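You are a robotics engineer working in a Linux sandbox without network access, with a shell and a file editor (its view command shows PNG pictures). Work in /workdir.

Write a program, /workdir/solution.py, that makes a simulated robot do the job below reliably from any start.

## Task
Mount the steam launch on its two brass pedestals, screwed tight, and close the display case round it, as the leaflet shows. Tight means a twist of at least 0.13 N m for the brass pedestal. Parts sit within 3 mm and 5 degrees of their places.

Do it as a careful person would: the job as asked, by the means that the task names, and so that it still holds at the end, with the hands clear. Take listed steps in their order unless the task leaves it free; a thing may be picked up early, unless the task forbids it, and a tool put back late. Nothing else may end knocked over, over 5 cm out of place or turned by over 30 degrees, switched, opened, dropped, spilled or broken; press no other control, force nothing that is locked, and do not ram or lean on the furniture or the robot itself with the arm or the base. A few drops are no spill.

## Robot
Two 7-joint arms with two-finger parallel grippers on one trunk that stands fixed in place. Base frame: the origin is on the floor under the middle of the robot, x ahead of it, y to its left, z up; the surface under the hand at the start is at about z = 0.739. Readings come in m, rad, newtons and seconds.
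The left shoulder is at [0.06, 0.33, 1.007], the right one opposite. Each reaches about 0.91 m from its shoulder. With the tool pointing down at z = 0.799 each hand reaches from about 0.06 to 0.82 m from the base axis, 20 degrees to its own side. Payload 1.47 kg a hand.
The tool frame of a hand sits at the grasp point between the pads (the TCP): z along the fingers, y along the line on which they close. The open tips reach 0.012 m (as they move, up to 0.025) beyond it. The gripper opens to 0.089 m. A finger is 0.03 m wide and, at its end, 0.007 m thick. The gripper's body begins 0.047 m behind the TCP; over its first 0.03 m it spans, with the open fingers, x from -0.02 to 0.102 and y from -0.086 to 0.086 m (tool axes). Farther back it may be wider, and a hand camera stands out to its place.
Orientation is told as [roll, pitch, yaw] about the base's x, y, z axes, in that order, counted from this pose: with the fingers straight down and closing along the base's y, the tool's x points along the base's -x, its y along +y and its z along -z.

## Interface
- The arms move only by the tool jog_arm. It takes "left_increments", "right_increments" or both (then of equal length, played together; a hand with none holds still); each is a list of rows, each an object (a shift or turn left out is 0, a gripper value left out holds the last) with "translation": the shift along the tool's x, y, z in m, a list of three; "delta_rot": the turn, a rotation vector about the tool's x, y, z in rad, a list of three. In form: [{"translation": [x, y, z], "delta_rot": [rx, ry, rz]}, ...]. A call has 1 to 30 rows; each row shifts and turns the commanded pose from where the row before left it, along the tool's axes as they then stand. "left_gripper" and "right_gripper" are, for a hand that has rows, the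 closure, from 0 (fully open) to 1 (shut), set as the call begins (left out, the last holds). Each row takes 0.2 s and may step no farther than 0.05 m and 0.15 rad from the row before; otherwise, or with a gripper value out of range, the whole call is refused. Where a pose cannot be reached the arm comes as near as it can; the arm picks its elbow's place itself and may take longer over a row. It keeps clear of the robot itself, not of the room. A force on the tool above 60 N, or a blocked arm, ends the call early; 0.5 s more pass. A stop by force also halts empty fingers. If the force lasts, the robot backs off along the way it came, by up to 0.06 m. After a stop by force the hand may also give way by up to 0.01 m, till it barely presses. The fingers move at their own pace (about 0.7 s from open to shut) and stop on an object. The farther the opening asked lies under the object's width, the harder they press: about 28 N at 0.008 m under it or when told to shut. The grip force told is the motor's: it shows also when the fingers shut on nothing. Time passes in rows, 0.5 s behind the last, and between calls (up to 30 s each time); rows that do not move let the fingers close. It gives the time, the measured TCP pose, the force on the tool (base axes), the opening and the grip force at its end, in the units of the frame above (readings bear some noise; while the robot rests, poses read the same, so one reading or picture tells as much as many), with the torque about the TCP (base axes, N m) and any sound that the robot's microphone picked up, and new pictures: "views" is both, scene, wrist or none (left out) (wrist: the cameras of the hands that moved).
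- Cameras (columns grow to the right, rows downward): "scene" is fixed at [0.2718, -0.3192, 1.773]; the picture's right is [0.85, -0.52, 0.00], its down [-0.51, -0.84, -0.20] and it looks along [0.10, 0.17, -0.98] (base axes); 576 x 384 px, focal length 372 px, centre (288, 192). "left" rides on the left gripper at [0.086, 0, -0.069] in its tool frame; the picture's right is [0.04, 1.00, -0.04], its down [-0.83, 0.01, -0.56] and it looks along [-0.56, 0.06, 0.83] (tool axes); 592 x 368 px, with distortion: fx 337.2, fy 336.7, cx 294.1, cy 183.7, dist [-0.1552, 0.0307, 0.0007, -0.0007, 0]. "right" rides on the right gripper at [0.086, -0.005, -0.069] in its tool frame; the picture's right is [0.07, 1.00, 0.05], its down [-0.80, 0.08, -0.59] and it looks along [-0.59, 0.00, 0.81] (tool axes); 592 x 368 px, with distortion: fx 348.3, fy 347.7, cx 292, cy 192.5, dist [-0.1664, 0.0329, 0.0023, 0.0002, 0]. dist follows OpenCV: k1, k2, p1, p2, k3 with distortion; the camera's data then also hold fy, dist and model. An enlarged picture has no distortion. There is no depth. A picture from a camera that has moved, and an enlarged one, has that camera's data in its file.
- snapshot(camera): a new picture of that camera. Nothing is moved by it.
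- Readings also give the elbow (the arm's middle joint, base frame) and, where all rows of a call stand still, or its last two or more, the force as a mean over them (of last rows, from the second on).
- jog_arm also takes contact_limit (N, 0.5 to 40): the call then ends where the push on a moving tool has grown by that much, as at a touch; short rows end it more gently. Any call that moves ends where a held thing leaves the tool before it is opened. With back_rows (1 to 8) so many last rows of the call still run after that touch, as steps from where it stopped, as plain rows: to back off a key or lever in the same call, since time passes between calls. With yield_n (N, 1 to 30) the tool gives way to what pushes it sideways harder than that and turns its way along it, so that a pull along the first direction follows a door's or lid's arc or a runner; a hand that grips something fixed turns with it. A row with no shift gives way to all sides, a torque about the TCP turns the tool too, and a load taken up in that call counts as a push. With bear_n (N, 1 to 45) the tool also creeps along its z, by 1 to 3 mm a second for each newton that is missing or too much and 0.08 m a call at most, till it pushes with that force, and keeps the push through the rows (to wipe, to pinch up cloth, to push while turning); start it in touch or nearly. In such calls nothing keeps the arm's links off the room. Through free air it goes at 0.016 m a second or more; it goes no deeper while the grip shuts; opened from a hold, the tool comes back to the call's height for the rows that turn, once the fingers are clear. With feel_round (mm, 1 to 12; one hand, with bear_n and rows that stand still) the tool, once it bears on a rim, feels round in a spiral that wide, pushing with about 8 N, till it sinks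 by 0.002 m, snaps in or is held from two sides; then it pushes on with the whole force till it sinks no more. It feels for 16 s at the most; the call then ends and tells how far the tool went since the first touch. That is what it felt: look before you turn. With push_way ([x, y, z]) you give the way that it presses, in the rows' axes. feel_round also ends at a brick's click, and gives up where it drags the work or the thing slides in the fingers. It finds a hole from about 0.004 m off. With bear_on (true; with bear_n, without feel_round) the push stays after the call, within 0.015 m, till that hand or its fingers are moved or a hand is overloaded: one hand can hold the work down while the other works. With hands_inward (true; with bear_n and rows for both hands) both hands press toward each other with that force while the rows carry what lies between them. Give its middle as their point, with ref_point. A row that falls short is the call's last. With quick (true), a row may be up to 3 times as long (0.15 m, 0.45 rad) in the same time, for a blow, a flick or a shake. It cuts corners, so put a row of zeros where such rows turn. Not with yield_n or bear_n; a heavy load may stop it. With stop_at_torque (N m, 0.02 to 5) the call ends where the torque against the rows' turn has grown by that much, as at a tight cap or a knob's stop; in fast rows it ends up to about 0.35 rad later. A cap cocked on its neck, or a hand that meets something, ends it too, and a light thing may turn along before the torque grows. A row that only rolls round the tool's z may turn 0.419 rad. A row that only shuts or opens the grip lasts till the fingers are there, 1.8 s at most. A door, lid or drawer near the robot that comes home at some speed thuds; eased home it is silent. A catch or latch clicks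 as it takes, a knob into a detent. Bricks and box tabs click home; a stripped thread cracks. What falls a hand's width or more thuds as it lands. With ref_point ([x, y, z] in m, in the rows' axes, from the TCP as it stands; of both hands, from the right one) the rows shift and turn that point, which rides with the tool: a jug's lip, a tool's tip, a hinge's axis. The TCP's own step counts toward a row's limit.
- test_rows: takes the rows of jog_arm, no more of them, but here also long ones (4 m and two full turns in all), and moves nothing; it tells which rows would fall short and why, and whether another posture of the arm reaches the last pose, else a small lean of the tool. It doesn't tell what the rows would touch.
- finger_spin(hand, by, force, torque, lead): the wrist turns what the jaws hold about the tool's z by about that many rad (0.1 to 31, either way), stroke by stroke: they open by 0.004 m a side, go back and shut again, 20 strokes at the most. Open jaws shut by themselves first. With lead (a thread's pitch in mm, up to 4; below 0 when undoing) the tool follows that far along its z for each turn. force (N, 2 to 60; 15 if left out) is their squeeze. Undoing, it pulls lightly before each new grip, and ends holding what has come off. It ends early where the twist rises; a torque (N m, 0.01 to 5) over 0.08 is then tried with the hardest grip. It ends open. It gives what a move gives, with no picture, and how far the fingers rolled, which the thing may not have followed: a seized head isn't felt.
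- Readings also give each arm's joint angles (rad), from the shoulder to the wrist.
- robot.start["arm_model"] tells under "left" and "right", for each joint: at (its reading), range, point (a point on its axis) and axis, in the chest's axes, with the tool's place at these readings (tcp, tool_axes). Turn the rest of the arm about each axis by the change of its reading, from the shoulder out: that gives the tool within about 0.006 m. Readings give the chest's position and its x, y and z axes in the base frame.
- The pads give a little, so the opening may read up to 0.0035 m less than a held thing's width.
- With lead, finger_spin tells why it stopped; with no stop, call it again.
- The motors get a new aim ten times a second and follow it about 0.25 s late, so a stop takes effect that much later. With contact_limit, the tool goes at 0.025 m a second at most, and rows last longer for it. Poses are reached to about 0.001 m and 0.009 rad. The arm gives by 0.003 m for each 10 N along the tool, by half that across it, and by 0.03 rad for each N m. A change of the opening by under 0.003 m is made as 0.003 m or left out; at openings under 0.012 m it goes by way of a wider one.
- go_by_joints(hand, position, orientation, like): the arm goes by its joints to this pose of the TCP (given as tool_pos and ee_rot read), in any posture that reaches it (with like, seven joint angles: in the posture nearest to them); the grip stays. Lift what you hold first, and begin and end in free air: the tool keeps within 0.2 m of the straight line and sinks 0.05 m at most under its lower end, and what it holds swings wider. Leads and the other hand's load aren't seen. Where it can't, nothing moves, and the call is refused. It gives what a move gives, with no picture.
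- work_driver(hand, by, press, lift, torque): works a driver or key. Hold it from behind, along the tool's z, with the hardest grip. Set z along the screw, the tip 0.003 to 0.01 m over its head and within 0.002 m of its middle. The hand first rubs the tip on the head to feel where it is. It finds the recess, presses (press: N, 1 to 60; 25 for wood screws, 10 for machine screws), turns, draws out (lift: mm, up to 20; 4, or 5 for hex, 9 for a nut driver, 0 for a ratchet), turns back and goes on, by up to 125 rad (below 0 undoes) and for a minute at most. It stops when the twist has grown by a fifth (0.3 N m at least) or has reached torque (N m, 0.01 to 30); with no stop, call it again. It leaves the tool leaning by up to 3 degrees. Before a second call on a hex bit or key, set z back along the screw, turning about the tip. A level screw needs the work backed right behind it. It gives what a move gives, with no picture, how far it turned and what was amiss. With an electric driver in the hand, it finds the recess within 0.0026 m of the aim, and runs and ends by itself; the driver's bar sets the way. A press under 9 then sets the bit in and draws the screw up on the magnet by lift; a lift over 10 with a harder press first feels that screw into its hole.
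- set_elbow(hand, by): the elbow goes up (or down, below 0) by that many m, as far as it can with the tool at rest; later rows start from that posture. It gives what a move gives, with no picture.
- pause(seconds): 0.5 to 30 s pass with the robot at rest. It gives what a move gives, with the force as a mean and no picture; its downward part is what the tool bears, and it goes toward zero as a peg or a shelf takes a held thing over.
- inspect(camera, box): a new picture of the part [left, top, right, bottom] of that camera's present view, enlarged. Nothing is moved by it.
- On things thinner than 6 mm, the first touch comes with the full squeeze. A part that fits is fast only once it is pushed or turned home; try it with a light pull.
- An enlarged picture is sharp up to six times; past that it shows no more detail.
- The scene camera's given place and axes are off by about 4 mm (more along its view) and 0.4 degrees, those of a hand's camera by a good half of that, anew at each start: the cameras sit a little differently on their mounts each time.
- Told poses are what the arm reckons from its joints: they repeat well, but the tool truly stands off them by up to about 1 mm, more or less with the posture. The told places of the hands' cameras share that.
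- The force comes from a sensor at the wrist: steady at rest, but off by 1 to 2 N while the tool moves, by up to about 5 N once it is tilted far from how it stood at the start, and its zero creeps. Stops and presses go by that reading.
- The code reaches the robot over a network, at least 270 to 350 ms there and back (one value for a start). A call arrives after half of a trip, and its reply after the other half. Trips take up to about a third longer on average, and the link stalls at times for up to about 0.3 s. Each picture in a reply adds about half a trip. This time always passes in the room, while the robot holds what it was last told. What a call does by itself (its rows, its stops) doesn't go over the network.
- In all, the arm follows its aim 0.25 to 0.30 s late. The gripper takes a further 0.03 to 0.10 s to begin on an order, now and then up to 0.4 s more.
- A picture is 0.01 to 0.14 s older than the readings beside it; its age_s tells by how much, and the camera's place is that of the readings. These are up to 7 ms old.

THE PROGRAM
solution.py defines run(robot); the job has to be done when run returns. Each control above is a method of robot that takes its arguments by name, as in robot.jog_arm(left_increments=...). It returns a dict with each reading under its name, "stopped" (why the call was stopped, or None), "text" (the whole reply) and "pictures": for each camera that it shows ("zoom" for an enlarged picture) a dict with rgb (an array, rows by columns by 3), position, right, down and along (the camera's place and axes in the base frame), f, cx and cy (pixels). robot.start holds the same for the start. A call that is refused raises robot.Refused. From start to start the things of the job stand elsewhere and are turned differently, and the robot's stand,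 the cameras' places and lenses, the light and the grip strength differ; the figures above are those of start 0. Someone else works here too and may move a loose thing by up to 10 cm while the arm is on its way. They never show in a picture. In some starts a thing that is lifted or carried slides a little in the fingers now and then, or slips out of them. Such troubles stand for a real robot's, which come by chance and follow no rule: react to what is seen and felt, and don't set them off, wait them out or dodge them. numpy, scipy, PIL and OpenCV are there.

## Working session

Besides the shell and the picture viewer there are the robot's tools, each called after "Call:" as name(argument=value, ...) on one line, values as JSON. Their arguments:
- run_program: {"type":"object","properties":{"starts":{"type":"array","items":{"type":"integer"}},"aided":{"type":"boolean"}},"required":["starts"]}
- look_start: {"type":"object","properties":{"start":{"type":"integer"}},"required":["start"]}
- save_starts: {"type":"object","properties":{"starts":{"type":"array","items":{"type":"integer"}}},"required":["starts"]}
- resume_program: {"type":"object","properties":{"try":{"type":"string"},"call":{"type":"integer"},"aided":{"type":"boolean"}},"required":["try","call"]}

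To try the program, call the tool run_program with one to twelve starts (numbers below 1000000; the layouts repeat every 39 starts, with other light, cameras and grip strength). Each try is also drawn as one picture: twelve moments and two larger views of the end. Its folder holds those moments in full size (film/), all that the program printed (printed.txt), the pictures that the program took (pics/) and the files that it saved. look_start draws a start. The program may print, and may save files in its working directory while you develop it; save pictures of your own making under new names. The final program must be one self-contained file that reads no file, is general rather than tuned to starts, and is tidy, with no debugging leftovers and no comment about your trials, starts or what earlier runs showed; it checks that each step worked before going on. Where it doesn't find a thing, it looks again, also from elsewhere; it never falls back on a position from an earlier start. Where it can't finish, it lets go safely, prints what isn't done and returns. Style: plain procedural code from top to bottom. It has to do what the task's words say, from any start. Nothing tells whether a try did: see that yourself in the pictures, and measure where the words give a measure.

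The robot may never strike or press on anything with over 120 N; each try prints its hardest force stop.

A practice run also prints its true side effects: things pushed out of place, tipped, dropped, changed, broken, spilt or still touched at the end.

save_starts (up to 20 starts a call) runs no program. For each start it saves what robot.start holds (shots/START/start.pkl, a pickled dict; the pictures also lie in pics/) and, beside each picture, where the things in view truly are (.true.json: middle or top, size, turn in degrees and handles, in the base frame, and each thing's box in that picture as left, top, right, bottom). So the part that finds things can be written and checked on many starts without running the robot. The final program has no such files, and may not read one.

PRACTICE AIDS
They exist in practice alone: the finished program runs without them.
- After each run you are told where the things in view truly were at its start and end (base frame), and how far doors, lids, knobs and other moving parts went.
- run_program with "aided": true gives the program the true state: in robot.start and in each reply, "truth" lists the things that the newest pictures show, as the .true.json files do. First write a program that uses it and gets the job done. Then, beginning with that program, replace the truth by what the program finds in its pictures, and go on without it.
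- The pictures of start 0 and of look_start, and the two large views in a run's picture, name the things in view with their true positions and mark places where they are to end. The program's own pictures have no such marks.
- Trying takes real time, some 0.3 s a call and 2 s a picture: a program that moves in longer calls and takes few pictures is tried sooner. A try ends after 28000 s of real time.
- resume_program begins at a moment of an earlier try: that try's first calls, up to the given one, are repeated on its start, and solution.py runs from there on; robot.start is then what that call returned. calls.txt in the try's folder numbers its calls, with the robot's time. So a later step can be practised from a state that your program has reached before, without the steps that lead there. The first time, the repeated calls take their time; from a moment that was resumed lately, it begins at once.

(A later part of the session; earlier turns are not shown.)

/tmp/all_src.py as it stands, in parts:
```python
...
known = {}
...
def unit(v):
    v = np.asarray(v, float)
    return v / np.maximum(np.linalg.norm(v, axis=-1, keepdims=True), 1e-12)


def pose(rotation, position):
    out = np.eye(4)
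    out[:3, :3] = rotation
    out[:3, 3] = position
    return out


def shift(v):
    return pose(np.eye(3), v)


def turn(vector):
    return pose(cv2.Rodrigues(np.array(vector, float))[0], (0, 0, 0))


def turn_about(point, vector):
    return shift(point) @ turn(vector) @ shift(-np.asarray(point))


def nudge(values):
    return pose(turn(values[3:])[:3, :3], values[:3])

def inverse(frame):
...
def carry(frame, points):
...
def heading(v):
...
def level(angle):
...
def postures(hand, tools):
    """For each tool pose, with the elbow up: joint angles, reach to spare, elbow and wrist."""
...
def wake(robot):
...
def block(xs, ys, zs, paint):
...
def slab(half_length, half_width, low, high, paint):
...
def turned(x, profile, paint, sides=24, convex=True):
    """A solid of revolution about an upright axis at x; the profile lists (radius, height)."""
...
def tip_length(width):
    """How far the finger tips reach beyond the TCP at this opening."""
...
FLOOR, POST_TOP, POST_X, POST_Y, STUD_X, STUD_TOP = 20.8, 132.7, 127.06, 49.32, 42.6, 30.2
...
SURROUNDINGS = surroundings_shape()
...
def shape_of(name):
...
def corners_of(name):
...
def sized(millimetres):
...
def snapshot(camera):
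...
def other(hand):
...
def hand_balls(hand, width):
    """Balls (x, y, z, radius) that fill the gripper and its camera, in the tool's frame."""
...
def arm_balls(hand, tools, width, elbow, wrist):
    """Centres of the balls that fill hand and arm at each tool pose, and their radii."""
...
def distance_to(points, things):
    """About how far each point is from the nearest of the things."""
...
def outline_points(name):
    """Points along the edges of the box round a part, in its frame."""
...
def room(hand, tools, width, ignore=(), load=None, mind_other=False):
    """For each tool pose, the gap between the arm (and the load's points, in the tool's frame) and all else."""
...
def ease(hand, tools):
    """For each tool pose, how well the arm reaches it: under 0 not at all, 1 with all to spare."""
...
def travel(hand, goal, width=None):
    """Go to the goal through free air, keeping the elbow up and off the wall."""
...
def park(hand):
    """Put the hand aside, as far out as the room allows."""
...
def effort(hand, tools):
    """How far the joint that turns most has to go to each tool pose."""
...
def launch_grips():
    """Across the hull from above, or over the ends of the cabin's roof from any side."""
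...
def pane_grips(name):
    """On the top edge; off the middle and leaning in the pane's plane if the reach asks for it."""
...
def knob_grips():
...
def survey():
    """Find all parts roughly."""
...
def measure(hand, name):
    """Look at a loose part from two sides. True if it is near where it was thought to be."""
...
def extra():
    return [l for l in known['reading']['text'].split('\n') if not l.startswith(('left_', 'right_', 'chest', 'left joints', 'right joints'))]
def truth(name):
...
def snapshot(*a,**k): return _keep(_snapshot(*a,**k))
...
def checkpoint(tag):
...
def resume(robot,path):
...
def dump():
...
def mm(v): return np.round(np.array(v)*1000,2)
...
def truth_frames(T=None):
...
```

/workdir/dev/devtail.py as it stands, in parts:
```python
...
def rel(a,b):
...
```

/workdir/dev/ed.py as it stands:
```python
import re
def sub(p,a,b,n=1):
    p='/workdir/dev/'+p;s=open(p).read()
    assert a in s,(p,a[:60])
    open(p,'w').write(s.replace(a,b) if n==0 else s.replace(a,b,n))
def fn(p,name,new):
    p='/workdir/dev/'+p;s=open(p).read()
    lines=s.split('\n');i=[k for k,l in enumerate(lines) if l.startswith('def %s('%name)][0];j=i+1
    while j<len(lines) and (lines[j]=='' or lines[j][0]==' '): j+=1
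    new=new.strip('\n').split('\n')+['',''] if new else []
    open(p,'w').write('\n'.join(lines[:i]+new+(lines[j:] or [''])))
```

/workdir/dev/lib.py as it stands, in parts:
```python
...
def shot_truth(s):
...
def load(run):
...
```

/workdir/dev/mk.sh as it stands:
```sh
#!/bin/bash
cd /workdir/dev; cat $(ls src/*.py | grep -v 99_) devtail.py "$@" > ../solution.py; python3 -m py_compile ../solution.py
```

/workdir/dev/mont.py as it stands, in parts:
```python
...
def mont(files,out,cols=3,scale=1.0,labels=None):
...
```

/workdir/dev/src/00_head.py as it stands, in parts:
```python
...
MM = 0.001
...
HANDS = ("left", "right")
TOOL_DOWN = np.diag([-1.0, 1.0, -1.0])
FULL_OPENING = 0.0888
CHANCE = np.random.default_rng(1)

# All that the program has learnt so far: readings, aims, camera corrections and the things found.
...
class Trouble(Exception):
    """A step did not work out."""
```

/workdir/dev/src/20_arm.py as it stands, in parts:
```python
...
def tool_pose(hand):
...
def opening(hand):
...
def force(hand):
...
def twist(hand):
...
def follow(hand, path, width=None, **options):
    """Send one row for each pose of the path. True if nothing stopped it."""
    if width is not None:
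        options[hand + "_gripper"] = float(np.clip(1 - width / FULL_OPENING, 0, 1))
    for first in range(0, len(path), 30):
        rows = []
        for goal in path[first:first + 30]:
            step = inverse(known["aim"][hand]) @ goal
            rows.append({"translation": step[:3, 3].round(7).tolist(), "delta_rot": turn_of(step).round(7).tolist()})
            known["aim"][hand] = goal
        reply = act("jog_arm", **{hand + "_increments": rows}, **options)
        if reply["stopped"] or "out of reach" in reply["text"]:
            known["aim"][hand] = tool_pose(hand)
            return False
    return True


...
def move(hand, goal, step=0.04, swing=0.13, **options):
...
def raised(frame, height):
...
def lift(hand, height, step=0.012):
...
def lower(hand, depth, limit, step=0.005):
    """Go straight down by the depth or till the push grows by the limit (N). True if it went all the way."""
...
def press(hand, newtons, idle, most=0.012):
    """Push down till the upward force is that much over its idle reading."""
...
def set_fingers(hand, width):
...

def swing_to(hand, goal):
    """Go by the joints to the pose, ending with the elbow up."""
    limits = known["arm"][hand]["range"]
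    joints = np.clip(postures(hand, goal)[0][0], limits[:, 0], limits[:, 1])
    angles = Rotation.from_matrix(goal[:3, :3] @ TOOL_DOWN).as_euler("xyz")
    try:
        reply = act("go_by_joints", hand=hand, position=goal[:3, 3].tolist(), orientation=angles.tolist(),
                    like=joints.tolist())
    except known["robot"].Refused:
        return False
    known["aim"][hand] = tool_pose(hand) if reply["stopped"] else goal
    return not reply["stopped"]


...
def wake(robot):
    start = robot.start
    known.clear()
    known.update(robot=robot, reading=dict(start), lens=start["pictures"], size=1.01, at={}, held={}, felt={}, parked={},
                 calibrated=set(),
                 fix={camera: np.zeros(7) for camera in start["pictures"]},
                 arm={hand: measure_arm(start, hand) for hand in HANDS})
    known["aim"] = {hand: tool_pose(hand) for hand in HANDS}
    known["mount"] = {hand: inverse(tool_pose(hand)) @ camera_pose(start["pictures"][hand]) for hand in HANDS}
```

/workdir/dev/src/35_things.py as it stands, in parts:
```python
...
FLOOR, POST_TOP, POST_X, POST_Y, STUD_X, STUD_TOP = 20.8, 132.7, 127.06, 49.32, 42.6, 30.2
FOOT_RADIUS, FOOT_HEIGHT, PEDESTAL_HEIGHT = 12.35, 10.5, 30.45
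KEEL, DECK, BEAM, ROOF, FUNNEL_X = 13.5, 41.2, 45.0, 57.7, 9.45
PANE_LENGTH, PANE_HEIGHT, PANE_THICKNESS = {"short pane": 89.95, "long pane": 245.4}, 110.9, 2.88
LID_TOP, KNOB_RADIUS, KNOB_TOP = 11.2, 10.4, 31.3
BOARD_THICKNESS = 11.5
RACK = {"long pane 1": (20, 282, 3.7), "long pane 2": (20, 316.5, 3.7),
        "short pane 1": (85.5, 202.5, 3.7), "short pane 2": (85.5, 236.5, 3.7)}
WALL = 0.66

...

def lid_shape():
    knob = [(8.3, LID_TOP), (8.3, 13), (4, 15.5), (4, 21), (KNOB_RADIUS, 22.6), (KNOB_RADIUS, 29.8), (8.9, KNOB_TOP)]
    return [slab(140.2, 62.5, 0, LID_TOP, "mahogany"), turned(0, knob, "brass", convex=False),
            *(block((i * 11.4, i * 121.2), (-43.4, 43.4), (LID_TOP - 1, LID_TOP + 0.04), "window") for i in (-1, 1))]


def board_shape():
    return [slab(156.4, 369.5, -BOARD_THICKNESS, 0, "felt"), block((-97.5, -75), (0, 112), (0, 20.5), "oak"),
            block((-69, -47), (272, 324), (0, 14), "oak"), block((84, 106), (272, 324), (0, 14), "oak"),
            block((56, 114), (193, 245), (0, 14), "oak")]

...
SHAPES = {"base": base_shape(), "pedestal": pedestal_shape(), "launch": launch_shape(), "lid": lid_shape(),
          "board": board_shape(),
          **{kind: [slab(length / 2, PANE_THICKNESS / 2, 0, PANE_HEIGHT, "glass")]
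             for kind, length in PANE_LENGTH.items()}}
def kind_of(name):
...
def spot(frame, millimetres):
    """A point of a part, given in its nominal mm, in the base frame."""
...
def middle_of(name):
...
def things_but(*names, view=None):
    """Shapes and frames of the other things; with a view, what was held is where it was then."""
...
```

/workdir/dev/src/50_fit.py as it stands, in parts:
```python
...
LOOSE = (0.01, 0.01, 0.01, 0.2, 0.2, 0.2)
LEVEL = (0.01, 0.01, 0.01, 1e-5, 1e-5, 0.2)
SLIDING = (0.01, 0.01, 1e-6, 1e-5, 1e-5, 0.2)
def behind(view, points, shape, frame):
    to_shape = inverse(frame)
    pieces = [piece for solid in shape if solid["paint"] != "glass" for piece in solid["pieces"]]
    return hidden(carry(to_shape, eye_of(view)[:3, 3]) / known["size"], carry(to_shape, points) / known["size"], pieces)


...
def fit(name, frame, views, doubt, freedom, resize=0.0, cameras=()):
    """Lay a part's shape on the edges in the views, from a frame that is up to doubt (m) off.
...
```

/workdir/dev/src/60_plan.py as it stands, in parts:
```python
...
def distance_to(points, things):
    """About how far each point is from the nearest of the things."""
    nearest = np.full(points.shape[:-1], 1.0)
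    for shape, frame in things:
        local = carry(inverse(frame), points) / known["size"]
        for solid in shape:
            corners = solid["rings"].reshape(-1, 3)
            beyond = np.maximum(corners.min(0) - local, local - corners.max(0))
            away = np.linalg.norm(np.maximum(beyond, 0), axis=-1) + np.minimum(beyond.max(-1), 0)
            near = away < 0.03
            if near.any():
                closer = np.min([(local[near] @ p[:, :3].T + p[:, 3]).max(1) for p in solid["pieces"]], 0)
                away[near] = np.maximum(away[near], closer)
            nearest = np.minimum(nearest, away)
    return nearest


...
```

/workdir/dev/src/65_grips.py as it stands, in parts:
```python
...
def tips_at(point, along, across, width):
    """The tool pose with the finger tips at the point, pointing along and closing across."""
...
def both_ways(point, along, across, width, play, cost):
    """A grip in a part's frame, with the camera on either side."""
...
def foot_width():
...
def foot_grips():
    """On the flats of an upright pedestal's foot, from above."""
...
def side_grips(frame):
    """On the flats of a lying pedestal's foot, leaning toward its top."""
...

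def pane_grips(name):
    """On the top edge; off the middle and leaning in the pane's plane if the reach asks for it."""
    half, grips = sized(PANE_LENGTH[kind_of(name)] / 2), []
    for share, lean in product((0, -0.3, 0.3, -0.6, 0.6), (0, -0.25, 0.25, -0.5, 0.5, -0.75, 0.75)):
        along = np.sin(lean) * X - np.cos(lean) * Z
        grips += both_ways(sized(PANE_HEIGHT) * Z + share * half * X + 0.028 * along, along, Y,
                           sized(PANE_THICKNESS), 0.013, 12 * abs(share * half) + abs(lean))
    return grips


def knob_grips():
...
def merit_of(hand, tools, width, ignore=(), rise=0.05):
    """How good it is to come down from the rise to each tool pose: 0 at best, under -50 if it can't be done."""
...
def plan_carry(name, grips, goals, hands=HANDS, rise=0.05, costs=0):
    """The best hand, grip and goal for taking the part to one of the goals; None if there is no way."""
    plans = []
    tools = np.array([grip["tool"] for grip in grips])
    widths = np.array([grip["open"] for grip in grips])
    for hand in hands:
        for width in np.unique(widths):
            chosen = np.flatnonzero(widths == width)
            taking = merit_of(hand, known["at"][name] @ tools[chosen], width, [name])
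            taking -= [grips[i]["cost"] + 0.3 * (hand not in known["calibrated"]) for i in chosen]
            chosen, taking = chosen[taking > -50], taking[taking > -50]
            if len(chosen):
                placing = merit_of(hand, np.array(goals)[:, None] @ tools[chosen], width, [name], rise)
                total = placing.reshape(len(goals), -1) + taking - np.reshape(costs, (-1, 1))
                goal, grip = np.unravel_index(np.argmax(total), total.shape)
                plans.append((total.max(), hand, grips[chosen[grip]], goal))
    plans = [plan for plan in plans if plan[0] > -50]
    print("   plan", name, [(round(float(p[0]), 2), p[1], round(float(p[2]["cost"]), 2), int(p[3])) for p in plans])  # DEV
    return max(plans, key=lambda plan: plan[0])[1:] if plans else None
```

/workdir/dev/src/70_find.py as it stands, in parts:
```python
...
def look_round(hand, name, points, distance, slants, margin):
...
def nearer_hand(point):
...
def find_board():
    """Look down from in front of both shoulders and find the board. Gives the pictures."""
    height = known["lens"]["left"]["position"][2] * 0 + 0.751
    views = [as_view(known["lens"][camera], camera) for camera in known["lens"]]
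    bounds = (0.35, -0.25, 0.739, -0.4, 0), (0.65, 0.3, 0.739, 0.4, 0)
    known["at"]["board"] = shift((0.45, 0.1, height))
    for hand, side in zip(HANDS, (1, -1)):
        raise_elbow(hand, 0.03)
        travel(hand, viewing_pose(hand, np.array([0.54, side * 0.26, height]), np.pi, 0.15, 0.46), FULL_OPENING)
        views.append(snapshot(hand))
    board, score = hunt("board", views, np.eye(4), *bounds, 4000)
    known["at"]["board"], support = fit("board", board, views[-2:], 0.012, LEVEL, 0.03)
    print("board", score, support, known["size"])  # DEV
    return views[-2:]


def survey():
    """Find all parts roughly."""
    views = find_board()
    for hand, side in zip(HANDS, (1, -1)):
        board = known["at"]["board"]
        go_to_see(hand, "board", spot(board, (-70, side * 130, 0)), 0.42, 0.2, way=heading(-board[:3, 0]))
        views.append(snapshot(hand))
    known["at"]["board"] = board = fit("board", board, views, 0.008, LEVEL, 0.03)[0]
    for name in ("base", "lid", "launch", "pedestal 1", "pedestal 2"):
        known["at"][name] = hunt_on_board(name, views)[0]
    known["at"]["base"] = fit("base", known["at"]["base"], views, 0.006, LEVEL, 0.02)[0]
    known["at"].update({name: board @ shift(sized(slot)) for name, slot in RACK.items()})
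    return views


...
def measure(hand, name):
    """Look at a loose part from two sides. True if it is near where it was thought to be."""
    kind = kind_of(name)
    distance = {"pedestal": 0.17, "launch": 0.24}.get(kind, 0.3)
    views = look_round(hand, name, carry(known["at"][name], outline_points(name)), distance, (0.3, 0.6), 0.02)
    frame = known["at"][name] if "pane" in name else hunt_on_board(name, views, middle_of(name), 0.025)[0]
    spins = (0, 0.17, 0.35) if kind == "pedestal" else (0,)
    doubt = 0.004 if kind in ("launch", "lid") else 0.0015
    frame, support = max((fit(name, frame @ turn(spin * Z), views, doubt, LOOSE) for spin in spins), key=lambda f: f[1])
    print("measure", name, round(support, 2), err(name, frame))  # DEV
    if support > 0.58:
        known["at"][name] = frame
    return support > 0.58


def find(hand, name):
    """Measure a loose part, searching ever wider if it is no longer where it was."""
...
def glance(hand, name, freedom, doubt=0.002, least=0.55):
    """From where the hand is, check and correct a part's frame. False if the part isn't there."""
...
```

```bash
cd /workdir/dev; python3 - <<'E'
from lib import *
from PIL import Image
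mont([np.array(Image.open(f'/workdir/shots/{s}/pics/000_scene.png').convert('RGB')) for s in(22,27,18,29)],'/tmp/m.png',2,1)
for r in sorted(glob.glob('/workdir/runs/016_*')):
    try: V,L=load(r.split('/')[-1])
    except Exception as e: continue
    for c,a,rep in L:
        T=rep.get('truth') or []
        lf=[t for t in T if 'leaflet' in t['name'] and 'centre' in t]
        if lf:
            t=lf[0];Bd=known['at']['board'];b=carry(inverse(Bd)@known['at']['base'],corners_of('base'))
            print(r[-8:],mm(carry(inverse(Bd),t['centre'])).round(),round(t['yaw']-np.degrees(heading(Bd[:3,0]))),mm(t['size']),'base far',mm(b[:,0].max()).round());break
E
```

```text
6_start1 [307. -35. 121.] -86 [420. 193. 265.] base far 132.0
_start15 [324. -88. 121.] -90 [420. 193. 265.] base far 160.0
_start17 [338.  67. 121.] -103 [420. 193. 265.] base far 179.0
_start19 [310.  37. 121.] -99 [420. 193. 265.] base far 126.0
6_start2 [313. -69. 120.] -97 [420. 193. 265.] base far 148.0
_start22 [323. -37. 121.] -88 [420. 193. 265.] base far 134.0
6_start3 [326.   5. 121.] -96 [420. 193. 265.] base far 135.0
6_start7 [315. -32. 121.] -81 [420. 193. 265.] base far 155.0
6_start9 [327. -38. 121.] -96 [420. 193. 265.] base far 162.0
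```

View /tmp/m.png

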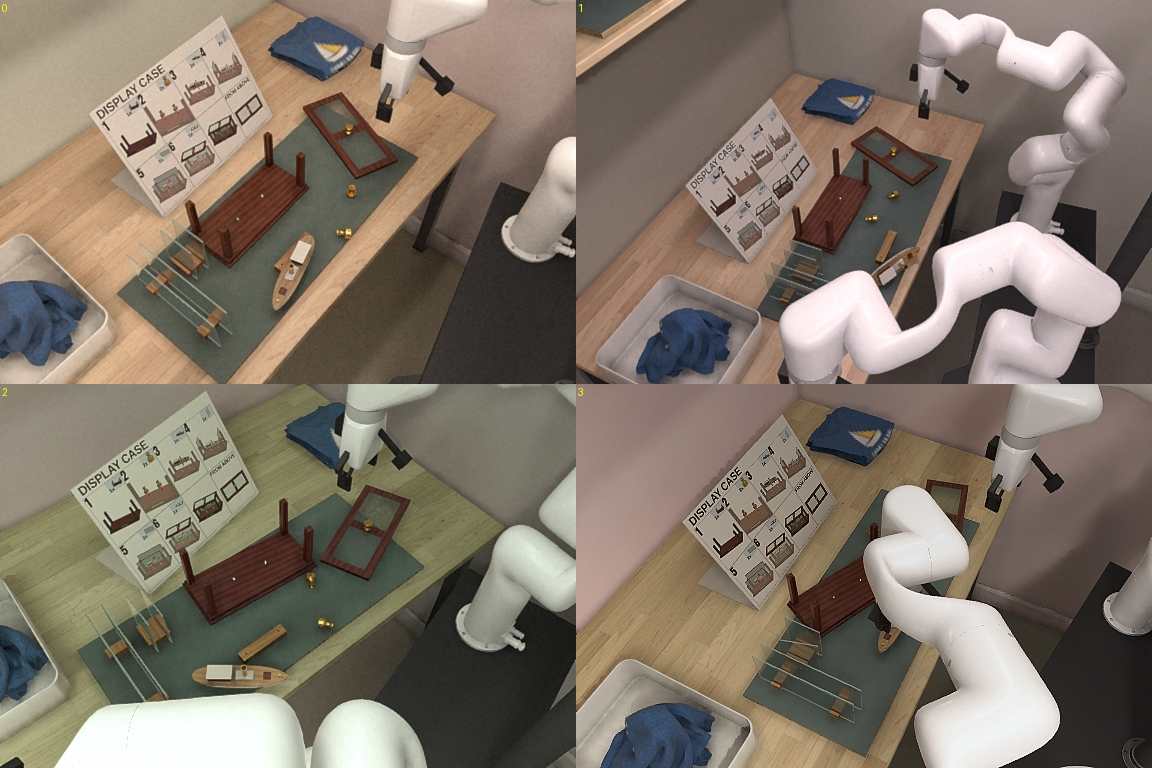

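```bash
cd /workdir/dev; cat > t5.py <<'E'
from lib import *
for s,i,h in((22,1,'right'),(27,2,'right'),(18,1,'right')):
    st=pickle.load(open(f'/workdir/shots/{s}/start.pkl','rb'))
    class R: start=st
    wake(R);T=shot_truth(s);known['at']=truth_frames(T);known['size']=[t for t in T if 'base' in t['name']][0]['size'][0]/.288
    B=known['at']['base'];n='long pane %d'%i
    G=B@turn(i*np.pi*Z)@shift(sized((0,POST_Y,FLOOR)))
    print(s,mm(carry(inverse(known['at']['board']),G[:3,3])))
    g=pane_grips(n);w=g[0]['open']
    for k in(0,1):
        tools=(G@g[k]['tool'])[None]
        c,r=arm_balls(h,tools,w,*postures(h,tools)[2:])
        for nm,th in [(m,(shape_of(m),F)) for m,F in known['at'].items() if m!=n]+[('sur%d'%j,([x],known['at']['board'])) for j,x in enumerate(SURROUNDINGS)]:
            d=(distance_to(c,[th])-r)[0]
            if d.min()<.012: print('  ',k,nm,mm(d.min()),mm(carry(inverse(tools[0]),c[0,d.argmin()])),mm(carry(inverse(known['at']['board']),c[0,d.argmin()])))
E
python3 t5.py
```

```text
22 [116.93  30.23  20.03]
   0 sur1 -2.41 [  0. -22. -92.] [138.93  30.23 219.32]
   1 sur1 -2.41 [  0.  22. -92.] [138.93  30.23 219.32]
27 [163.12 -14.22  22.54]
   0 sur1 -14.39 [   0.    0. -165.] [163.12 -14.22 300.23]
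   1 sur1 -14.39 [   0.    0. -165.] [163.12 -14.22 300.23]
18 [132.69 -38.92  21.82]
   0 sur1 -0.24 [   0.    0. -125.] [132.69 -38.92 258.36]
   1 sur1 -0.24 [   0.    0. -125.] [132.69 -38.92 258.36]
```

```bash
cd /workdir/dev; python3 - <<'E'
from ed import *
sub('src/60_plan.py','near = away < 0.03','near = away < 0.02 + 0.15 * np.ptp(corners, axis=0).max()')
E
time (python3 t3.py 0 > /tmp/a0.txt 2>&1 & python3 t3.py 1 > /tmp/a1.txt 2>&1; wait); cat /tmp/a0.txt /tmp/a1.txt | sort -n | grep -E 'NONE|[lr][2-9]\.' | cut -c1-150
```

```text
18 lah r-0.0 | sh1 l1.6 | sh2 l0.0 | lo1 l4.0 | lo2 l-0.0 | lid r0.3
22 lah r-0.0 | sh1 r3.9 | sh2 l0.2 | lo1 r3.6 | lo2 l0.5 | lid r0.0
29 lah l-0.0 | sh1 l0.5 | sh2 l0.2 | lo1 r2.7 | lo2 l-0.0 | lid r0.4
31 lah r-0.0 | sh1 l0.3 | sh2 NONE | lo1 l0.0 | lo2 l1.4 | lid r0.0
33 lah r0.0 | sh1 l-0.0 | sh2 l2.4 | lo1 l0.0 | lo2 l0.0 | lid r0.0
real	0m19.018s
user	0m34.314s
sys	0m0.232s
```

```bash
cd /workdir/dev; grep -l stop_at_torque exp*.py; cat exp7.py | head -70; cat exp8.py; ls -t ../runs | head -3; cat ../runs/016_start1/calls.txt | head -5
```

```text
exp6.py
def run(robot):
  try:
    resume(robot,'/workdir/runs/014_start16/ck_d.pkl');h='right';S=known['S'];B=known['at']['base'];stud=spot(B,(STUD_X,0,STUD_TOP))
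    def spin(by,step,wait=0,feed=0,**o):
        A=known['aim'][h];n=int(np.ceil(abs(by)/step-1e-6))
        ok=follow(h,[A]*wait+[A@turn(Z*by*(i+1)/n)@shift(Z*feed*(i+1)/n) for i in range(n)],**o)
        print(round(by,2),rel(S,tool_pose(h)),ft(h),opening(h),extra());return ok
    move(h,raised(known['aim'][h],-.002),.001);print(rel(S,tool_pose(h)),ft(h))
    for k in range(12): spin(.04,.02)
    set_fingers(h,.034)
    v=close_up(h,stud,.03);G=pose(v['tool'][:3,:3]@TOOL_DOWN,spot(B,(STUD_X,0,FLOOR+1.5)));G2,s=fit('pedestal',G,[v],.003,(.0002,.0002,.01,.0001,.0001,.2));print('   ped',round(s,2),rel(B@shift(sized((STUD_X,0,FLOOR))),G2))
  finally: dump()
def run(robot):
  try:
    wake(robot);setup();known['T']=robot.start['truth'];known['true_size']=known['size']
    def tag(v,t): v['tag']=t
    for h,s in(('right',-1),('left',1)):
        park(other(h))
        if h=='left': park(h); tag(close_up('scene',[(x,y,.75) for x in(.25,.75) for y in(-.55,.55)]),'scene')
        for x,y in((.38,.27),(.58,.2)):
            go_to_see(h,'',(x,s*y,.75),.46,.1,way=np.pi);tag(snapshot(h),'survey')
        for n,F in known['at'].items():
            if n.startswith(('ped','la','li')) and (F[1,3]>0)==(s>0):
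                ways=[];P=carry(F,outline_points(n)).mean(0)
                for sl in(.3,.6):
                    ways.append(go_to_see(h,n,P,.18 if 'ped' in n else .26,sl,unlike=ways));tag(close_up(h,P,.035 if 'ped' in n else .12),n)
    Bd=known['at']['board']
    for w,sl in((1.57,.5),(.6,.4),(2.6,.4)):
        go_to_see(h,'',spot(Bd,(20,250,70)),.3,sl,way=w+heading(Bd[:3,0]));tag(snapshot(h),'panes')
    L=truth('display case leaflet')
    go_to_see(h,'',spot(Bd,(280,0,120)),.36,1.0,way=heading(Bd[:3,0]));tag(snapshot(h),'leaflet')
  finally: dump()
016_start19
016_start2
016_start7
1 1.8 s jog_arm
2 7.8 s jog_arm
3 8.2 s snapshot
4 11.0 s jog_arm
5 11.4 s snapshot
```

```bash
cd /workdir/dev; cat exp6.py; python3 - <<'E'
from lib import *
import collections,re
C=collections.Counter()
for r in sorted(glob.glob('/workdir/runs/*/data.pkl')):
    try: V,S,L=pickle.load(open(r,'rb'))
    except Exception: continue
    for c,a,rep in L:
        for l in rep['text'].split('\n'):
            if not l.startswith(('left_', 'right_', 'chest', 'left joints', 'right joints','time')): C[re.sub(r'-?[\d.]+','#',l)[:230]]+=1
for k,v in C.most_common(30): print(v,k)
E
```

```text
def run(robot):
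  try:
    resume(robot,'/workdir/runs/012_start16/ck_c.pkl');h='right';S=known['S'];B=known['at']['base'];stud=spot(B,(STUD_X,0,STUD_TOP))
    def spin(by,step,wait=0,feed=0,**o):
        A=known['aim'][h];n=int(np.ceil(abs(by)/step-1e-6))
        ok=follow(h,[A]*wait+[A@turn(Z*by*(i+1)/n)@shift(Z*feed*(i+1)/n) for i in range(n)],**o)
        print(round(by,2),rel(S,tool_pose(h)),ft(h),opening(h),known['reading']['time_s']);return ok
    back=2.618
    for k in range(12):
        spin(-back,.41,3,-.0008 if k else 0,width=.034)
        v=close_up(h,stud,.03);G=pose(v['tool'][:3,:3]@TOOL_DOWN,spot(B,(STUD_X,0,FLOOR+1.5)));G2,s=fit('pedestal',G,[v],.003,(.0002,.0002,.01,.0001,.0001,.2));print('   ped',round(s,2),rel(B@shift(sized((STUD_X,0,FLOOR))),G2))
        back=np.pi
        ok=spin(2.88 if k==0 else np.pi,.125,4,.0008,width=0,stop_at_torque=.05)
        if not ok: break
    checkpoint('d')
    move(h,raised(known['aim'][h],-.003),.001);print(rel(S,tool_pose(h)),ft(h))
    for k in range(14): spin(.03,.015)
  finally: dump()
225 # times; it has an f, cx and cy of its own
93 taken
7 fingers rolled: #
7 strokes: #
5 stopped: the twist at the wrist rose to the torque asked for
4 stopped in row # (left hand): the force on the tool changed by as much as was asked; the commanded pose now lies on the row's line, as far along as the tool got
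3 the right forearm leant on something, up to # N
3 hardest press of base, trunk or arm so far: # N
3 stops so far: #
3 stopped in row # (right hand): the arm was blocked (forearm on something outside); the commanded pose is now the measured one
2 stopped in row # (right hand): the torque grew by the amount asked; the commanded pose is now the measured one
```

```bash
cd /workdir/dev; python3 - <<'E'
from ed import *
fn('src/35_things.py','lid_shape','''
def lid_shape():
    knob = [(8.3, LID_TOP), (8.3, 13), (4, 15.5), (4, 21), (KNOB_RADIUS, 22.6), (KNOB_RADIUS, 29.8), (8.9, KNOB_TOP)]
    bars = [block((-140.2, 140.2), (i * 43.4, i * 62.5), (0, LID_TOP), "mahogany") for i in (-1, 1)]
    bars += [block(xs, (-62.5, 62.5), (0, LID_TOP), "mahogany")
             for xs in ((-140.2, -121.2), (-11.4, 11.4), (121.2, 140.2))]
    return [dict(slab(140.2, 62.5, 0, LID_TOP, "mahogany"), pieces=[bar["pieces"][0] for bar in bars]),
            turned(0, knob, "brass", convex=False),
            *(block((i * 11.4, i * 121.2), (-43.4, 43.4), (LID_TOP - 0.1, LID_TOP), "window") for i in (-1, 1))]
''')
sub('src/50_fit.py','if solid["paint"] != "glass" for piece','if solid["paint"] not in ("glass", "window") for piece')
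sub('src/20_arm.py','''        if reply["stopped"] or "out of reach" in reply["text"]:
            known["aim"][hand] = tool_pose(hand)
            return False
    return True
''','''        stopped = reply["stopped"] or "out of reach" in reply["text"]
        if stopped:
            known["aim"][hand] = tool_pose(hand)
        if hand in known["held"] and opening(hand) < 0.4 * known["width"][hand]:
            raise Trouble(f"the {known['held'].pop(hand)[0]} slipped out of the fingers")
        if stopped:
            return False
    return True
''')
fn('src/20_arm.py','swing_to','')
sub('src/20_arm.py','''size=1.01, at={}, held={}, felt={}, parked={},
                 calibrated=set(),
''','''size=1.01,
                 at={}, held={}, width={}, felt={}, parked={}, done=[],
''')
sub('src/65_grips.py','''            taking -= [grips[i]["cost"] + 0.3 * (hand not in known["calibrated"]) for i in chosen]''','''            taking -= [grips[i]["cost"] for i in chosen]''')
fn('src/65_grips.py','pane_grips','''
def pane_grips(name):
    """On the top edge; off the middle and leaning in the pane's plane if the reach asks for it."""
    half, grips = sized(PANE_LENGTH[kind_of(name)] / 2), []
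    for share, lean in product((0, -0.3, 0.3, -0.6, 0.6), np.linspace(-0.8, 0.8, 9)):
        along = np.sin(lean) * X - np.cos(lean) * Z
        grips += both_ways(sized(PANE_HEIGHT) * Z + share * half * X + (0.028 - 0.01 * abs(lean)) * along, along, Y,
                           sized(PANE_THICKNESS), 0.013, 12 * abs(share * half) + abs(lean))
    return grips
''')
sub('src/70_find.py','''    height = known["lens"]["left"]["position"][2] * 0 + 0.751
''','''    height = TABLE_HEIGHT + BOARD_THICKNESS * MM
''')
sub('src/70_find.py','(0.35, -0.25, 0.739, -0.4, 0), (0.65, 0.3, 0.739, 0.4, 0)','(0.35, -0.25, TABLE_HEIGHT, -0.4, 0), (0.65, 0.3, TABLE_HEIGHT, 0.4, 0)')
sub('src/00_head.py','FULL_OPENING = 0.0888\n','FULL_OPENING = 0.0888\nTABLE_HEIGHT = 0.739\n')
fn('src/70_find.py','calibrate','''
def touch_floor(hand):
    """How much higher than thought the finger tips find the base's floor; None if they can't get there."""
    floor = spot(known["at"]["base"], (0, 0, FLOOR))
    tools = [tips_at(floor + 0.008 * Z, -Z, level(yaw), 0) for yaw in np.arange(0, 6.2, 0.3)]
    merit = merit_of(hand, tools, 0.03, rise=0.11) - 0.05 * effort(hand, tools)
    if merit.max() < -50:
        return None
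    travel(hand, raised(tools[merit.argmax()], 0.13), 0)
    if not glance(hand, "base", (1e-6,) * 6):
        raise Trouble("the base has moved")
    move(hand, raised(tools[merit.argmax()], 0.012))
    idle = force(hand)[2]
    lower(hand, 0.035, 2.5, 0.003)
    press(hand, 2.5, idle, 0.006)
    error = carry(tool_pose(hand), tip_length(0) * Z)[2] - floor[2]
    lift(hand, 0.13, 0.03)
    return error


def calibrate(hand):
    """Measure the base closely and by touch, and with it the parts' size and the hand's camera."""
    before = base = known["at"]["base"]
    views = look_round(hand, "base", carry(base, outline_points("base")), 0.36, (0.4,), 0.005)
    for end in (1, -1):
        tops = spot(base, [(end * POST_X, side * POST_Y, POST_TOP) for side in (-1, 1)])
        views += look_round(hand, "base", tops, 0.17, (0.7, 0.3), 0.015)
    base, support = fit("base", base, views, 0.005, LEVEL, 0.02, [hand])
    print("calib", hand, round(support, 2), round(known["size"], 4), mm(known["fix"][hand]), rel(before, base))  # DEV
    if support < 0.7:
        raise Trouble("the base has moved")
    known["at"]["base"] = base
    error = touch_floor(hand)
    base = raised(base, before[2, 3] - base[2, 3] if error is None else error)
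    known["at"]["base"], support = fit("base", base, views, 0.002, SLIDING, 0.02, [hand])
    known["at"]["board"][2, 3] = base[2, 3]
    print("touch", error and mm(error), round(support, 2), round(known["size"], 4), mm(known["fix"][hand]))  # DEV
''')
sub('src/70_find.py','''    known["at"].update({name: board @ shift(sized(slot)) for name, slot in RACK.items()})
    return views
''','''    known["at"].update({name: board @ shift(sized(slot)) for name, slot in RACK.items()})
''')
sub('src/70_find.py','''    frame, support = max((fit(name, frame @ turn(spin * Z), views, doubt, LOOSE) for spin in spins), key=lambda f: f[1])''','''    if kind == "base":
        frame = frame @ turn(np.pi * Z * (frame[:3, 0] @ known["at"]["base"][:3, 0] < 0))
        frame[2, 3] = known["at"]["board"][2, 3]
    fits = [fit(name, frame @ turn(spin * Z), views, doubt, SLIDING if kind == "base" else LOOSE) for spin in spins]
    frame, support = max(fits, key=lambda found: found[1])''')
E
cat > src/80_handle.py <<'E'


# ---------------------------------------------------------------- taking and placing

def holder(name):
    return next((hand for hand, held in known["held"].items() if held[0] == name), None)


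def tool_for(hand, frame):
    """The tool pose that brings the held part to the frame."""
    return frame @ inverse(known["held"][hand][1])


def top_of(name):
    return carry(known["at"][name], corners_of(name))[:, 2].max()


def take(hand, name, grip):
    """Come down on the part and grip it."""
    park(other(hand))
    tool = known["at"][name] @ grip["tool"]
    rise = top_of(name) - carry(tool, tip_length(grip["open"]) * Z)[2] + 0.015 * abs(tool[2, 0]) + 0.012
    travel(hand, raised(tool, rise), grip["open"])
    sideways = 0.002 * np.abs(known["at"][name][:3, :3].T @ tool[:3, 1])
    if not glance(hand, name, (*sideways + (0.02 if "pane" in name else 0.2) * MM, 1e-4, 1e-4, 1e-4), least=0.4):
        raise Trouble(f"the {name} has moved")
    move(hand, raised(known["at"][name] @ grip["tool"], rise - 0.006))
    if not lower(hand, rise - 0.006, 4) and tool_pose(hand)[2, 3] > tool[2, 3] + 0.002:
        raise Trouble(f"something is in the way to the {name}")
    set_fingers(hand, 0)
    print("   grip", name, hand, mm(opening(hand)), mm(grip["width"]), rel(known["at"][name] @ grip["tool"], tool_pose(hand)))  # DEV
    if abs(opening(hand) - grip["width"]) > 0.0015 + 0.1 * grip["width"]:
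        set_fingers(hand, grip["open"])
        raise Trouble(f"the fingers missed the {name}")
    held = inverse(tool_pose(hand)) @ known["at"][name]
    pinch = held @ grip["tool"] @ shift(0.015 * Z)
    square = shift(-pinch[1, 3] * Y) @ turn_about(pinch[:3, 3], np.cross(pinch[:3, 1], Y))
    known["held"][hand], known["width"][hand] = (name, square @ held), opening(hand)


def fetch(name, make_plan):
    """Find the part and grip it as make_plan(hands) says. Gives the hand and the plan's goal."""
    plan = make_plan(HANDS)
    hand = plan[0] if plan else nearer_hand(middle_of(name))
    find(hand, name)
    plan = make_plan([hand]) or make_plan([other(hand)])
    if not plan:
        raise Trouble(f"there is no way to carry the {name}")
    take(plan[0], name, plan[1])
    return plan[0], plan[2]


def look_in_hand(hand, freedom):
    """Measure how the held part sits in the fingers."""
    name = known["held"][hand][0]
    if not glance(hand, name, freedom, 0.004):
        raise Trouble(f"the {name} does not sit in the fingers as it should")
    known["held"][hand] = name, inverse(tool_pose(hand)) @ known["at"][name]


def check_base(hand):
    if not glance(hand, "base", SLIDING):
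        park(hand)
        find(other(hand), "base")
        raise Trouble("the base has moved")


def in_base(x, y, z, yaw=0.0):
    return known["at"]["base"] @ shift(sized((x, y, z))) @ turn(yaw * Z)


def let_go(hand, play, rise):
    del known["held"][hand]
    set_fingers(hand, opening(hand) + play)
    known["aim"][hand] = tool_pose(hand)
    lift(hand, rise, 0.02)


def height_over(name, goal):
    return known["at"][name][2, 3] - goal[2, 3]
E
cat > src/82_pedestal.py <<'E'


# ---------------------------------------------------------------- the pedestals

def upright(name):
    return known["at"][name][2, 2] > 0.85


def free_spots(name, count=8):
    """Places on the board, some way apart, with the most room round them."""
    board = known["at"]["board"]
    spots = spot(board, [(x, y, 0) for x in range(-125, 126, 25) for y in range(-340, 341, 20)])
    gaps = distance_to(spots + 0.004 * Z, things_but(name, "board") + [(SHAPES["board"][1:], board)])
    merit = np.minimum(gaps, 0.07) - 0.08 * np.linalg.norm(spots - middle_of("base"), axis=1) - (gaps < 0.03)
    chosen = []
    while len(chosen) < count and merit.max() > -0.5:
        chosen.append(spots[merit.argmax()])
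        merit[np.linalg.norm(spots - chosen[-1], axis=1) < 0.05] = -1
    return chosen


def plan_standing(name, hands):
    """A plan to set a lying pedestal on the rim of its foot, so steeply that it drops upright."""
    grips = side_grips(known["at"][name])
    across = grips[1]["tool"][:3, 1]
    rim = foot_width() / 2 * np.cross(Z, across)
    options = list(product(free_spots(name), np.arange(12) * np.pi / 6, (0.25, 0.4, 0.55)))
    goals = [shift(point) @ turn(yaw * Z) @ turn(-tilt * across) @ shift(-rim) for point, yaw, tilt in options]
    plan = plan_carry(name, grips, [raised(goal, 0.001) for goal in goals], hands, 0.04, [2 * o[2] for o in options])
    return plan and (*plan[:2], goals[plan[2]])


def set_down(hand, goal):
    name = known["held"][hand][0]
    travel(hand, raised(tool_for(hand, goal), 0.02))
    look_in_hand(hand, LOOSE)
    lower(hand, 0.026, 2.5, 0.003)
    print("   down", rel(goal, known["at"][name]), force(hand))  # DEV
    let_go(hand, 0.012, 0.05)


def stand_up(name):
    plan = plan_standing(name, HANDS)
    if not plan:
        raise Trouble(f"there is no way to stand the {name} up")
    take(plan[0], name, plan[1])
    lift(plan[0], 0.03)
    set_down(plan[0], plan[2])


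def screwing_pose(seat, yaw):
    """The tool pose for a pedestal that stands at the seat, with the camera heading that way."""
    return tips_at(seat + 3.5 * MM * Z, -Z, level(yaw - np.pi / 2), foot_width())


def free_sector(hand, seat):
    """The first heading and the size of the widest clockwise swing that the hand can make round the seat."""
    step = np.pi / 36
    yaws = heading(known["arm"][hand]["points"][1] - seat) - step * np.arange(1, 72)
    tools = np.array([screwing_pose(seat + 0.001 * Z, yaw) for yaw in yaws])
    posts = distance_to(np.array([carry(tool, hand_balls(hand, 0.036)[:, :3]) for tool in tools]),
                        [(SHAPES["base"][2:6], known["at"]["base"])]) - hand_balls(hand, 0.036)[:, 3]
    free = (ease(hand, tools) > 0.2) & (posts.min(1) > 0.008) & (room(hand, tools, 0.036, ["base", *PEDESTALS]) > 0.01)
    runs = ndimage.label(free)[0]
    widest = np.flatnonzero(runs == np.argmax(np.bincount(runs, minlength=2)[1:]) + 1)
    return (yaws[widest[0]], step * (len(widest) - 1)) if len(widest) else (0, 0)


def seat_of(stud):
    return spot(known["at"]["base"], (stud * STUD_X, 0, FLOOR))


def plan_screwing(name, stud, hands):
    plans, grips = [], foot_grips()
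    tools = known["at"][name] @ np.array([grip["tool"] for grip in grips])
    for hand in hands:
        first, size = free_sector(hand, seat_of(stud))
        merit = (merit_of(hand, tools, grips[0]["open"], [name]) - 0.05 * effort(hand, tools) + min(size, np.pi)
                 + ease(hand, raised(screwing_pose(seat_of(stud), first - size / 2), 0.1)))
        if size > 1.1 and merit.max() > -50:
            plans.append((merit.max(), hand, grips[merit.argmax()]))
    return max(plans, key=lambda plan: plan[0])[1:] if plans else None


def put_on_stud(hand, name, stud, yaw):
    """Lower the held pedestal till the stud is in its bore."""
    travel(hand, raised(screwing_pose(seat_of(stud), yaw), 0.125))
    check_base(hand)
    move(hand, raised(screwing_pose(seat_of(stud), yaw), 0.04))
    check_base(hand)
    look_in_hand(hand, LOOSE)
    frame = known["at"][name]
    goal = pose((turn(np.cross(frame[:3, 2], Z)) @ frame)[:3, :3], seat_of(stud))
    for offset in [0 * X] + [1.3 * MM * level(angle) for angle in np.arange(6) * np.pi / 3]:
        move(hand, shift(offset + 0.015 * Z) @ tool_for(hand, goal), 0.01)
        lower(hand, 0.018, 3, 0.003)
        print("   on stud", rel(goal, known["at"][name]), force(hand))  # DEV
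        if height_over(name, goal) < 0.005:
            return
        lift(hand, 0.008)
    raise Trouble(f"the {name} does not go on its stud")


def spin(hand, by, step, sink=0.0, wait=0, **options):
    """Turn clockwise about the upright through the pedestal, after some rows of rest."""
    start, count = known["aim"][hand], int(np.ceil(abs(by) / step))
    shares = np.r_[np.zeros(wait), np.arange(1, count + 1) / count]
    middle = carry(start, 0.02 * Z)
    return follow(hand, [raised(turn_about(middle, -share * by * Z) @ start, -share * sink) for share in shares],
                  **options)


def screw_down(hand, name, stud, first, stroke):
    """Turn the pedestal, stroke by stroke, till it starts to bind."""
    del known["held"][hand]
    known["aim"][hand] = tool_pose(hand)
    ready = tool_pose(hand)
    for _ in range(int(32 / stroke)):
        if not spin(hand, stroke, 0.18, 0.0008 + PITCH * stroke / 2 / np.pi, 3, width=0, stop_at_torque=0.05):
            print("   bind", rel(ready, tool_pose(hand)), force(hand), twist(hand), opening(hand))  # DEV
            return
        print("   stroke", rel(ready, tool_pose(hand)), force(hand), twist(hand), opening(hand))  # DEV
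        ready = raised(ready, -PITCH * stroke / 2 / np.pi)
        spin(hand, -stroke, 0.4, -0.0008, 3, width=foot_width() + 0.01)
        known["aim"][hand] = tool_pose(hand)
        move(hand, ready)
    raise Trouble(f"the {name} does not take to its thread")


def tighten(hand, name, idle):
    """Turn on in small steps, holding the base down, till the twist is well over what is asked."""
    press(hand, 5, idle[0], 0.004)
    most = 0
    for _ in range(30):
        spin(hand, 0.05, 0.025)
        now = twist(hand) - idle[1]
        print("   tight", round(now, 3), force(hand), opening(hand))  # DEV
        if now > 0.22 or 0.16 < most > now + 0.03:
            return
        most = max(most, now)
    raise Trouble(f"the {name} does not get tight")


def mount_pedestal(name, stud):
    for _ in range(4):
        if holder(name):
            break
        find(nearer_hand(middle_of(name)), name)
        plan = upright(name) and plan_screwing(name, stud, HANDS)
        if plan:
            take(plan[0], name, plan[1])
            lift(plan[0], 0.03)
        else:
            stand_up(name)
    hand = holder(name)
    first, size = free_sector(hand, seat_of(stud))
    stroke = min(np.floor((size - 0.55) * 6 / np.pi), 6) * np.pi / 6
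    first -= (size - 0.55 - stroke) / 2
    print("   sector", hand, first, size, stroke)  # DEV
    idle = force(hand)[2], twist(hand)
    put_on_stud(hand, name, stud, first)
    screw_down(hand, name, stud, first, stroke)
    tighten(hand, name, idle)
    known["at"][name] = pose(tool_pose(hand)[:3, :3] @ TOOL_DOWN, seat_of(stud))
    known["aim"][hand] = tool_pose(hand)
    set_fingers(hand, foot_width() + 0.012)
    lift(hand, 0.04)
    glance(hand, "base", SLIDING)
    glance(hand, name, (0.0002, 0.0002, 0.01, 1e-4, 1e-4, 0.2))
    lift(hand, 0.08, 0.03)
E
python3 - <<'E'
from ed import *
sub('src/35_things.py','BOARD_THICKNESS = 11.5\n','BOARD_THICKNESS = 11.5\nPITCH = 0.8 * MM\nPEDESTALS = ("pedestal 1", "pedestal 2")\n')
E
```

```text
(no output)
```

```bash
cd /workdir/dev; python3 - <<'E'
from ed import *
fn('src/82_pedestal.py','screw_down','''
def screw_down(hand, name, stroke):
    """Turn the pedestal, stroke by stroke, till it starts to bind; end with a fresh grip."""
    del known["held"][hand]
    known["aim"][hand] = ready = tool_pose(hand)
    for _ in range(int(32 / stroke)):
        free = spin(hand, stroke, 0.18, 0.0008 + PITCH * stroke / 2 / np.pi, 3, width=0, stop_at_torque=0.05)
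        print("   stroke", free, rel(ready, tool_pose(hand)), force(hand), twist(hand), opening(hand))  # DEV
        turned_by = (heading(ready[:3, 0]) - heading(tool_pose(hand)[:3, 0]) + 0.1) % (2 * np.pi)
        back = turned_by // FLAT * FLAT
        ready = raised(ready, -PITCH * turned_by / 2 / np.pi) @ turn((not free) * (turned_by - 0.1 - back) * Z)
        spin(hand, -back, 0.4, -0.0008, 3, width=foot_width() + 0.01)
        known["aim"][hand] = tool_pose(hand)
        move(hand, ready)
        if not free:
            set_fingers(hand, 0)
            return
    raise Trouble(f"the {name} does not take to its thread")
''')
sub('src/82_pedestal.py','int(np.ceil(abs(by) / step))','int(abs(by) / step) + 1')
sub('src/82_pedestal.py','''    stroke = min(np.floor((size - 0.55) * 6 / np.pi), 6) * np.pi / 6
    first -= (size - 0.55 - stroke) / 2
''','''    stroke = min(size // FLAT, 6) * FLAT
    first -= (size - stroke) / 2
''')
sub('src/82_pedestal.py','screw_down(hand, name, stud, first, stroke)','screw_down(hand, name, stroke)')
sub('src/82_pedestal.py','spin(hand, 0.05, 0.025)','spin(hand, 0.05, 0.03)')
sub('src/82_pedestal.py','now = twist(hand) - idle[1]','now = abs(twist(hand) - idle[1])')
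sub('src/35_things.py','PITCH = 0.8 * MM\n','PITCH, FLAT = 0.8 * MM, np.pi / 6\n')
E
cat > src/84_case.py <<'E'


# ---------------------------------------------------------------- the launch, the panes and the lid

def feel_in(hand, goal, depth, offsets):
    """Lower the held part from just over the depth above its goal till it enters, trying each offset (mm, mm, rad)."""
    name = known["held"][hand][0]
    for x, y, yaw in offsets:
        mouth = raised(goal @ nudge((x * MM, y * MM, 0, 0, 0, yaw)), depth)
        known["aim"][hand] = tool_pose(hand)
        move(hand, raised(tool_for(hand, mouth), 0.005), 0.01)
        print("   over", rel(mouth, known["at"][name]))  # DEV
        lower(hand, 0.013, 3, 0.003)
        print("   feel", (x, y, yaw), rel(raised(goal, depth), known["at"][name]), force(hand), known["reading"][hand + "_wrist_torque"])  # DEV
        if height_over(name, mouth) < -0.003:
            return
        lift(hand, 0.008)
    raise Trouble(f"the {name} does not go in")


def launch_goal():
    return in_base(0, 0, FLOOR + PEDESTAL_HEIGHT - KEEL)


def mount_launch():
    hand = holder("launch")
    if not hand:
        hand = fetch("launch", lambda hands: plan_carry("launch", launch_grips(), [launch_goal()], hands, 0.1))[0]
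        lift(hand, 0.04)
    travel(hand, raised(tool_for(hand, launch_goal()), 0.11))
    check_base(hand)
    look_in_hand(hand, LOOSE)
    move(hand, raised(tool_for(hand, launch_goal()), 0.035))
    look_in_hand(hand, LOOSE)
    idle = force(hand)[2]
    feel_in(hand, launch_goal(), sized(KEEL), [(0, 0, 0), (2, 0, 0), (-2, 0, 0), (0, 2, 0), (0, -2, 0)])
    lower(hand, 0.012, 4, 0.003)
    for newtons in (5, 10, 15, 20, 25):
        press(hand, newtons, idle)
        print("   push", rel(launch_goal(), known["at"]["launch"]), force(hand), opening(hand), extra()[1:])  # DEV
    let_go(hand, 0.012, 0.1)
    measure(hand, "launch")
    print("   launch", rel(launch_goal(), known["at"]["launch"]))  # DEV


def slot_frames(kind, side):
    """The two ways round in which a pane can stand on that side of the case."""
    if kind == "short pane":
        return [in_base(side * POST_X, 0, FLOOR, yaw) for yaw in (np.pi / 2, -np.pi / 2)]
    return [in_base(0, side * POST_Y, FLOOR, yaw) for yaw in (0, np.pi)]


def mount_pane(name, side):
    depth = sized(POST_TOP - FLOOR)
    hand = holder(name)
    if not hand:
        hand = fetch(name, lambda hands: plan_carry(name, pane_grips(name), slot_frames(kind_of(name), side), hands,
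                                                    depth + 0.012))[0]
        lift(hand, 0.03, 0.008)
    tools = [tool_for(hand, frame) for frame in slot_frames(kind_of(name), side)]
    way = np.argmax(merit_of(hand, tools, 0.016, rise=depth + 0.012) - 0.02 * effort(hand, tools))
    above = raised(tools[way], depth + 0.015)
    travel(hand, shift(0.03 * unit((middle_of("base") - above[:3, 3]) * (1, 1, 0))) @ above)
    check_base(hand)
    goal = slot_frames(kind_of(name), side)[way]
    move(hand, raised(tool_for(hand, goal), depth + 0.015))
    idle = force(hand)[2]
    skew = 1.6 / PANE_LENGTH[kind_of(name)]
    feel_in(hand, goal, depth, [(0, 0, 0), (0, 0.8, 0), (0, -0.8, 0), (0.9, 0, 0), (-0.9, 0, 0), (0, 0, skew), (0, 0, -skew)])
    lower(hand, height_over(name, goal) + 0.003, 8)
    print("   down", rel(goal, known["at"][name]), force(hand), idle, known["reading"][hand + "_wrist_torque"])  # DEV
    if abs(height_over(name, goal)) > 0.003:
        raise Trouble(f"the {name} sticks")
    let_go(hand, 0.012, 0.05)
    known["at"][name] = goal


def mount_lid():
    hand = holder("lid")
    goals = [in_base(0, 0, POST_TOP, yaw) for yaw in (0, np.pi)]
    if not hand:
        hand = fetch("lid", lambda hands: plan_carry("lid", knob_grips(), goals, hands, 0.03))[0]
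        lift(hand, 0.04)
    look_in_hand(hand, LOOSE)
    tools = [tool_for(hand, frame) for frame in goals]
    way = np.argmax(merit_of(hand, tools, 0.035, rise=0.03) - 0.02 * effort(hand, tools))
    travel(hand, raised(tools[way], 0.03))
    look_in_hand(hand, LOOSE)
    check_base(hand)
    goal = in_base(0, 0, POST_TOP, way * np.pi)
    move(hand, raised(tool_for(hand, goal), 0.008))
    idle = force(hand)[2]
    lower(hand, 0.025, 3, 0.003)
    for newtons in (3, 6, 10, 15):
        press(hand, newtons, idle)
        print("   push", rel(goal, known["at"]["lid"]), force(hand), opening(hand), extra()[1:])  # DEV
    let_go(hand, 0.014, 0.05)
    views = look_round(hand, "lid", carry(known["at"]["lid"], outline_points("lid")), 0.3, (0.3, 0.6), 0.02)
    frame, support = fit("lid", known["at"]["lid"], views, 0.004, LOOSE)
    print("   lid", support, rel(goal, frame))  # DEV
E
cat > exp9.py <<'E'

def steps():
    near=nearer_hand(middle_of('base'))
    return [('cal1',calibrate,near),('cal2',calibrate,other(near)),('plate',find_plate,near),('panes',find_panes),('p1',mount_pedestal,'pedestal 1',1),('p2',mount_pedestal,'pedestal 2',-1),('launch',mount_launch),
      ('s1',mount_pane,'short pane 1',1),('s2',mount_pane,'short pane 2',-1),('l1',mount_pane,'long pane 1',1),('l2',mount_pane,'long pane 2',-1),('lid',mount_lid)]
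def run(robot):
  import traceback
  try:
    if RESUME: resume(robot,RESUME)
    else: wake(robot);survey();checkpoint('survey')
    for tag,f,*a in steps():
        if tag in known['done']: continue
        for k in range(TRIES):
            try: f(*a);break
            except Trouble as e:
                print('TROUBLE',e)
                for h in HANDS: snapshot(h)
        else: return
        known['done'].append(tag);checkpoint(tag)
    for h in HANDS: park(h)
  except Exception: print(traceback.format_exc())
  finally: dump()
E
echo "RESUME=None;TRIES=1" > cfg.py; ./mk.sh cfg.py exp9.py
```

```text
(no output)
```

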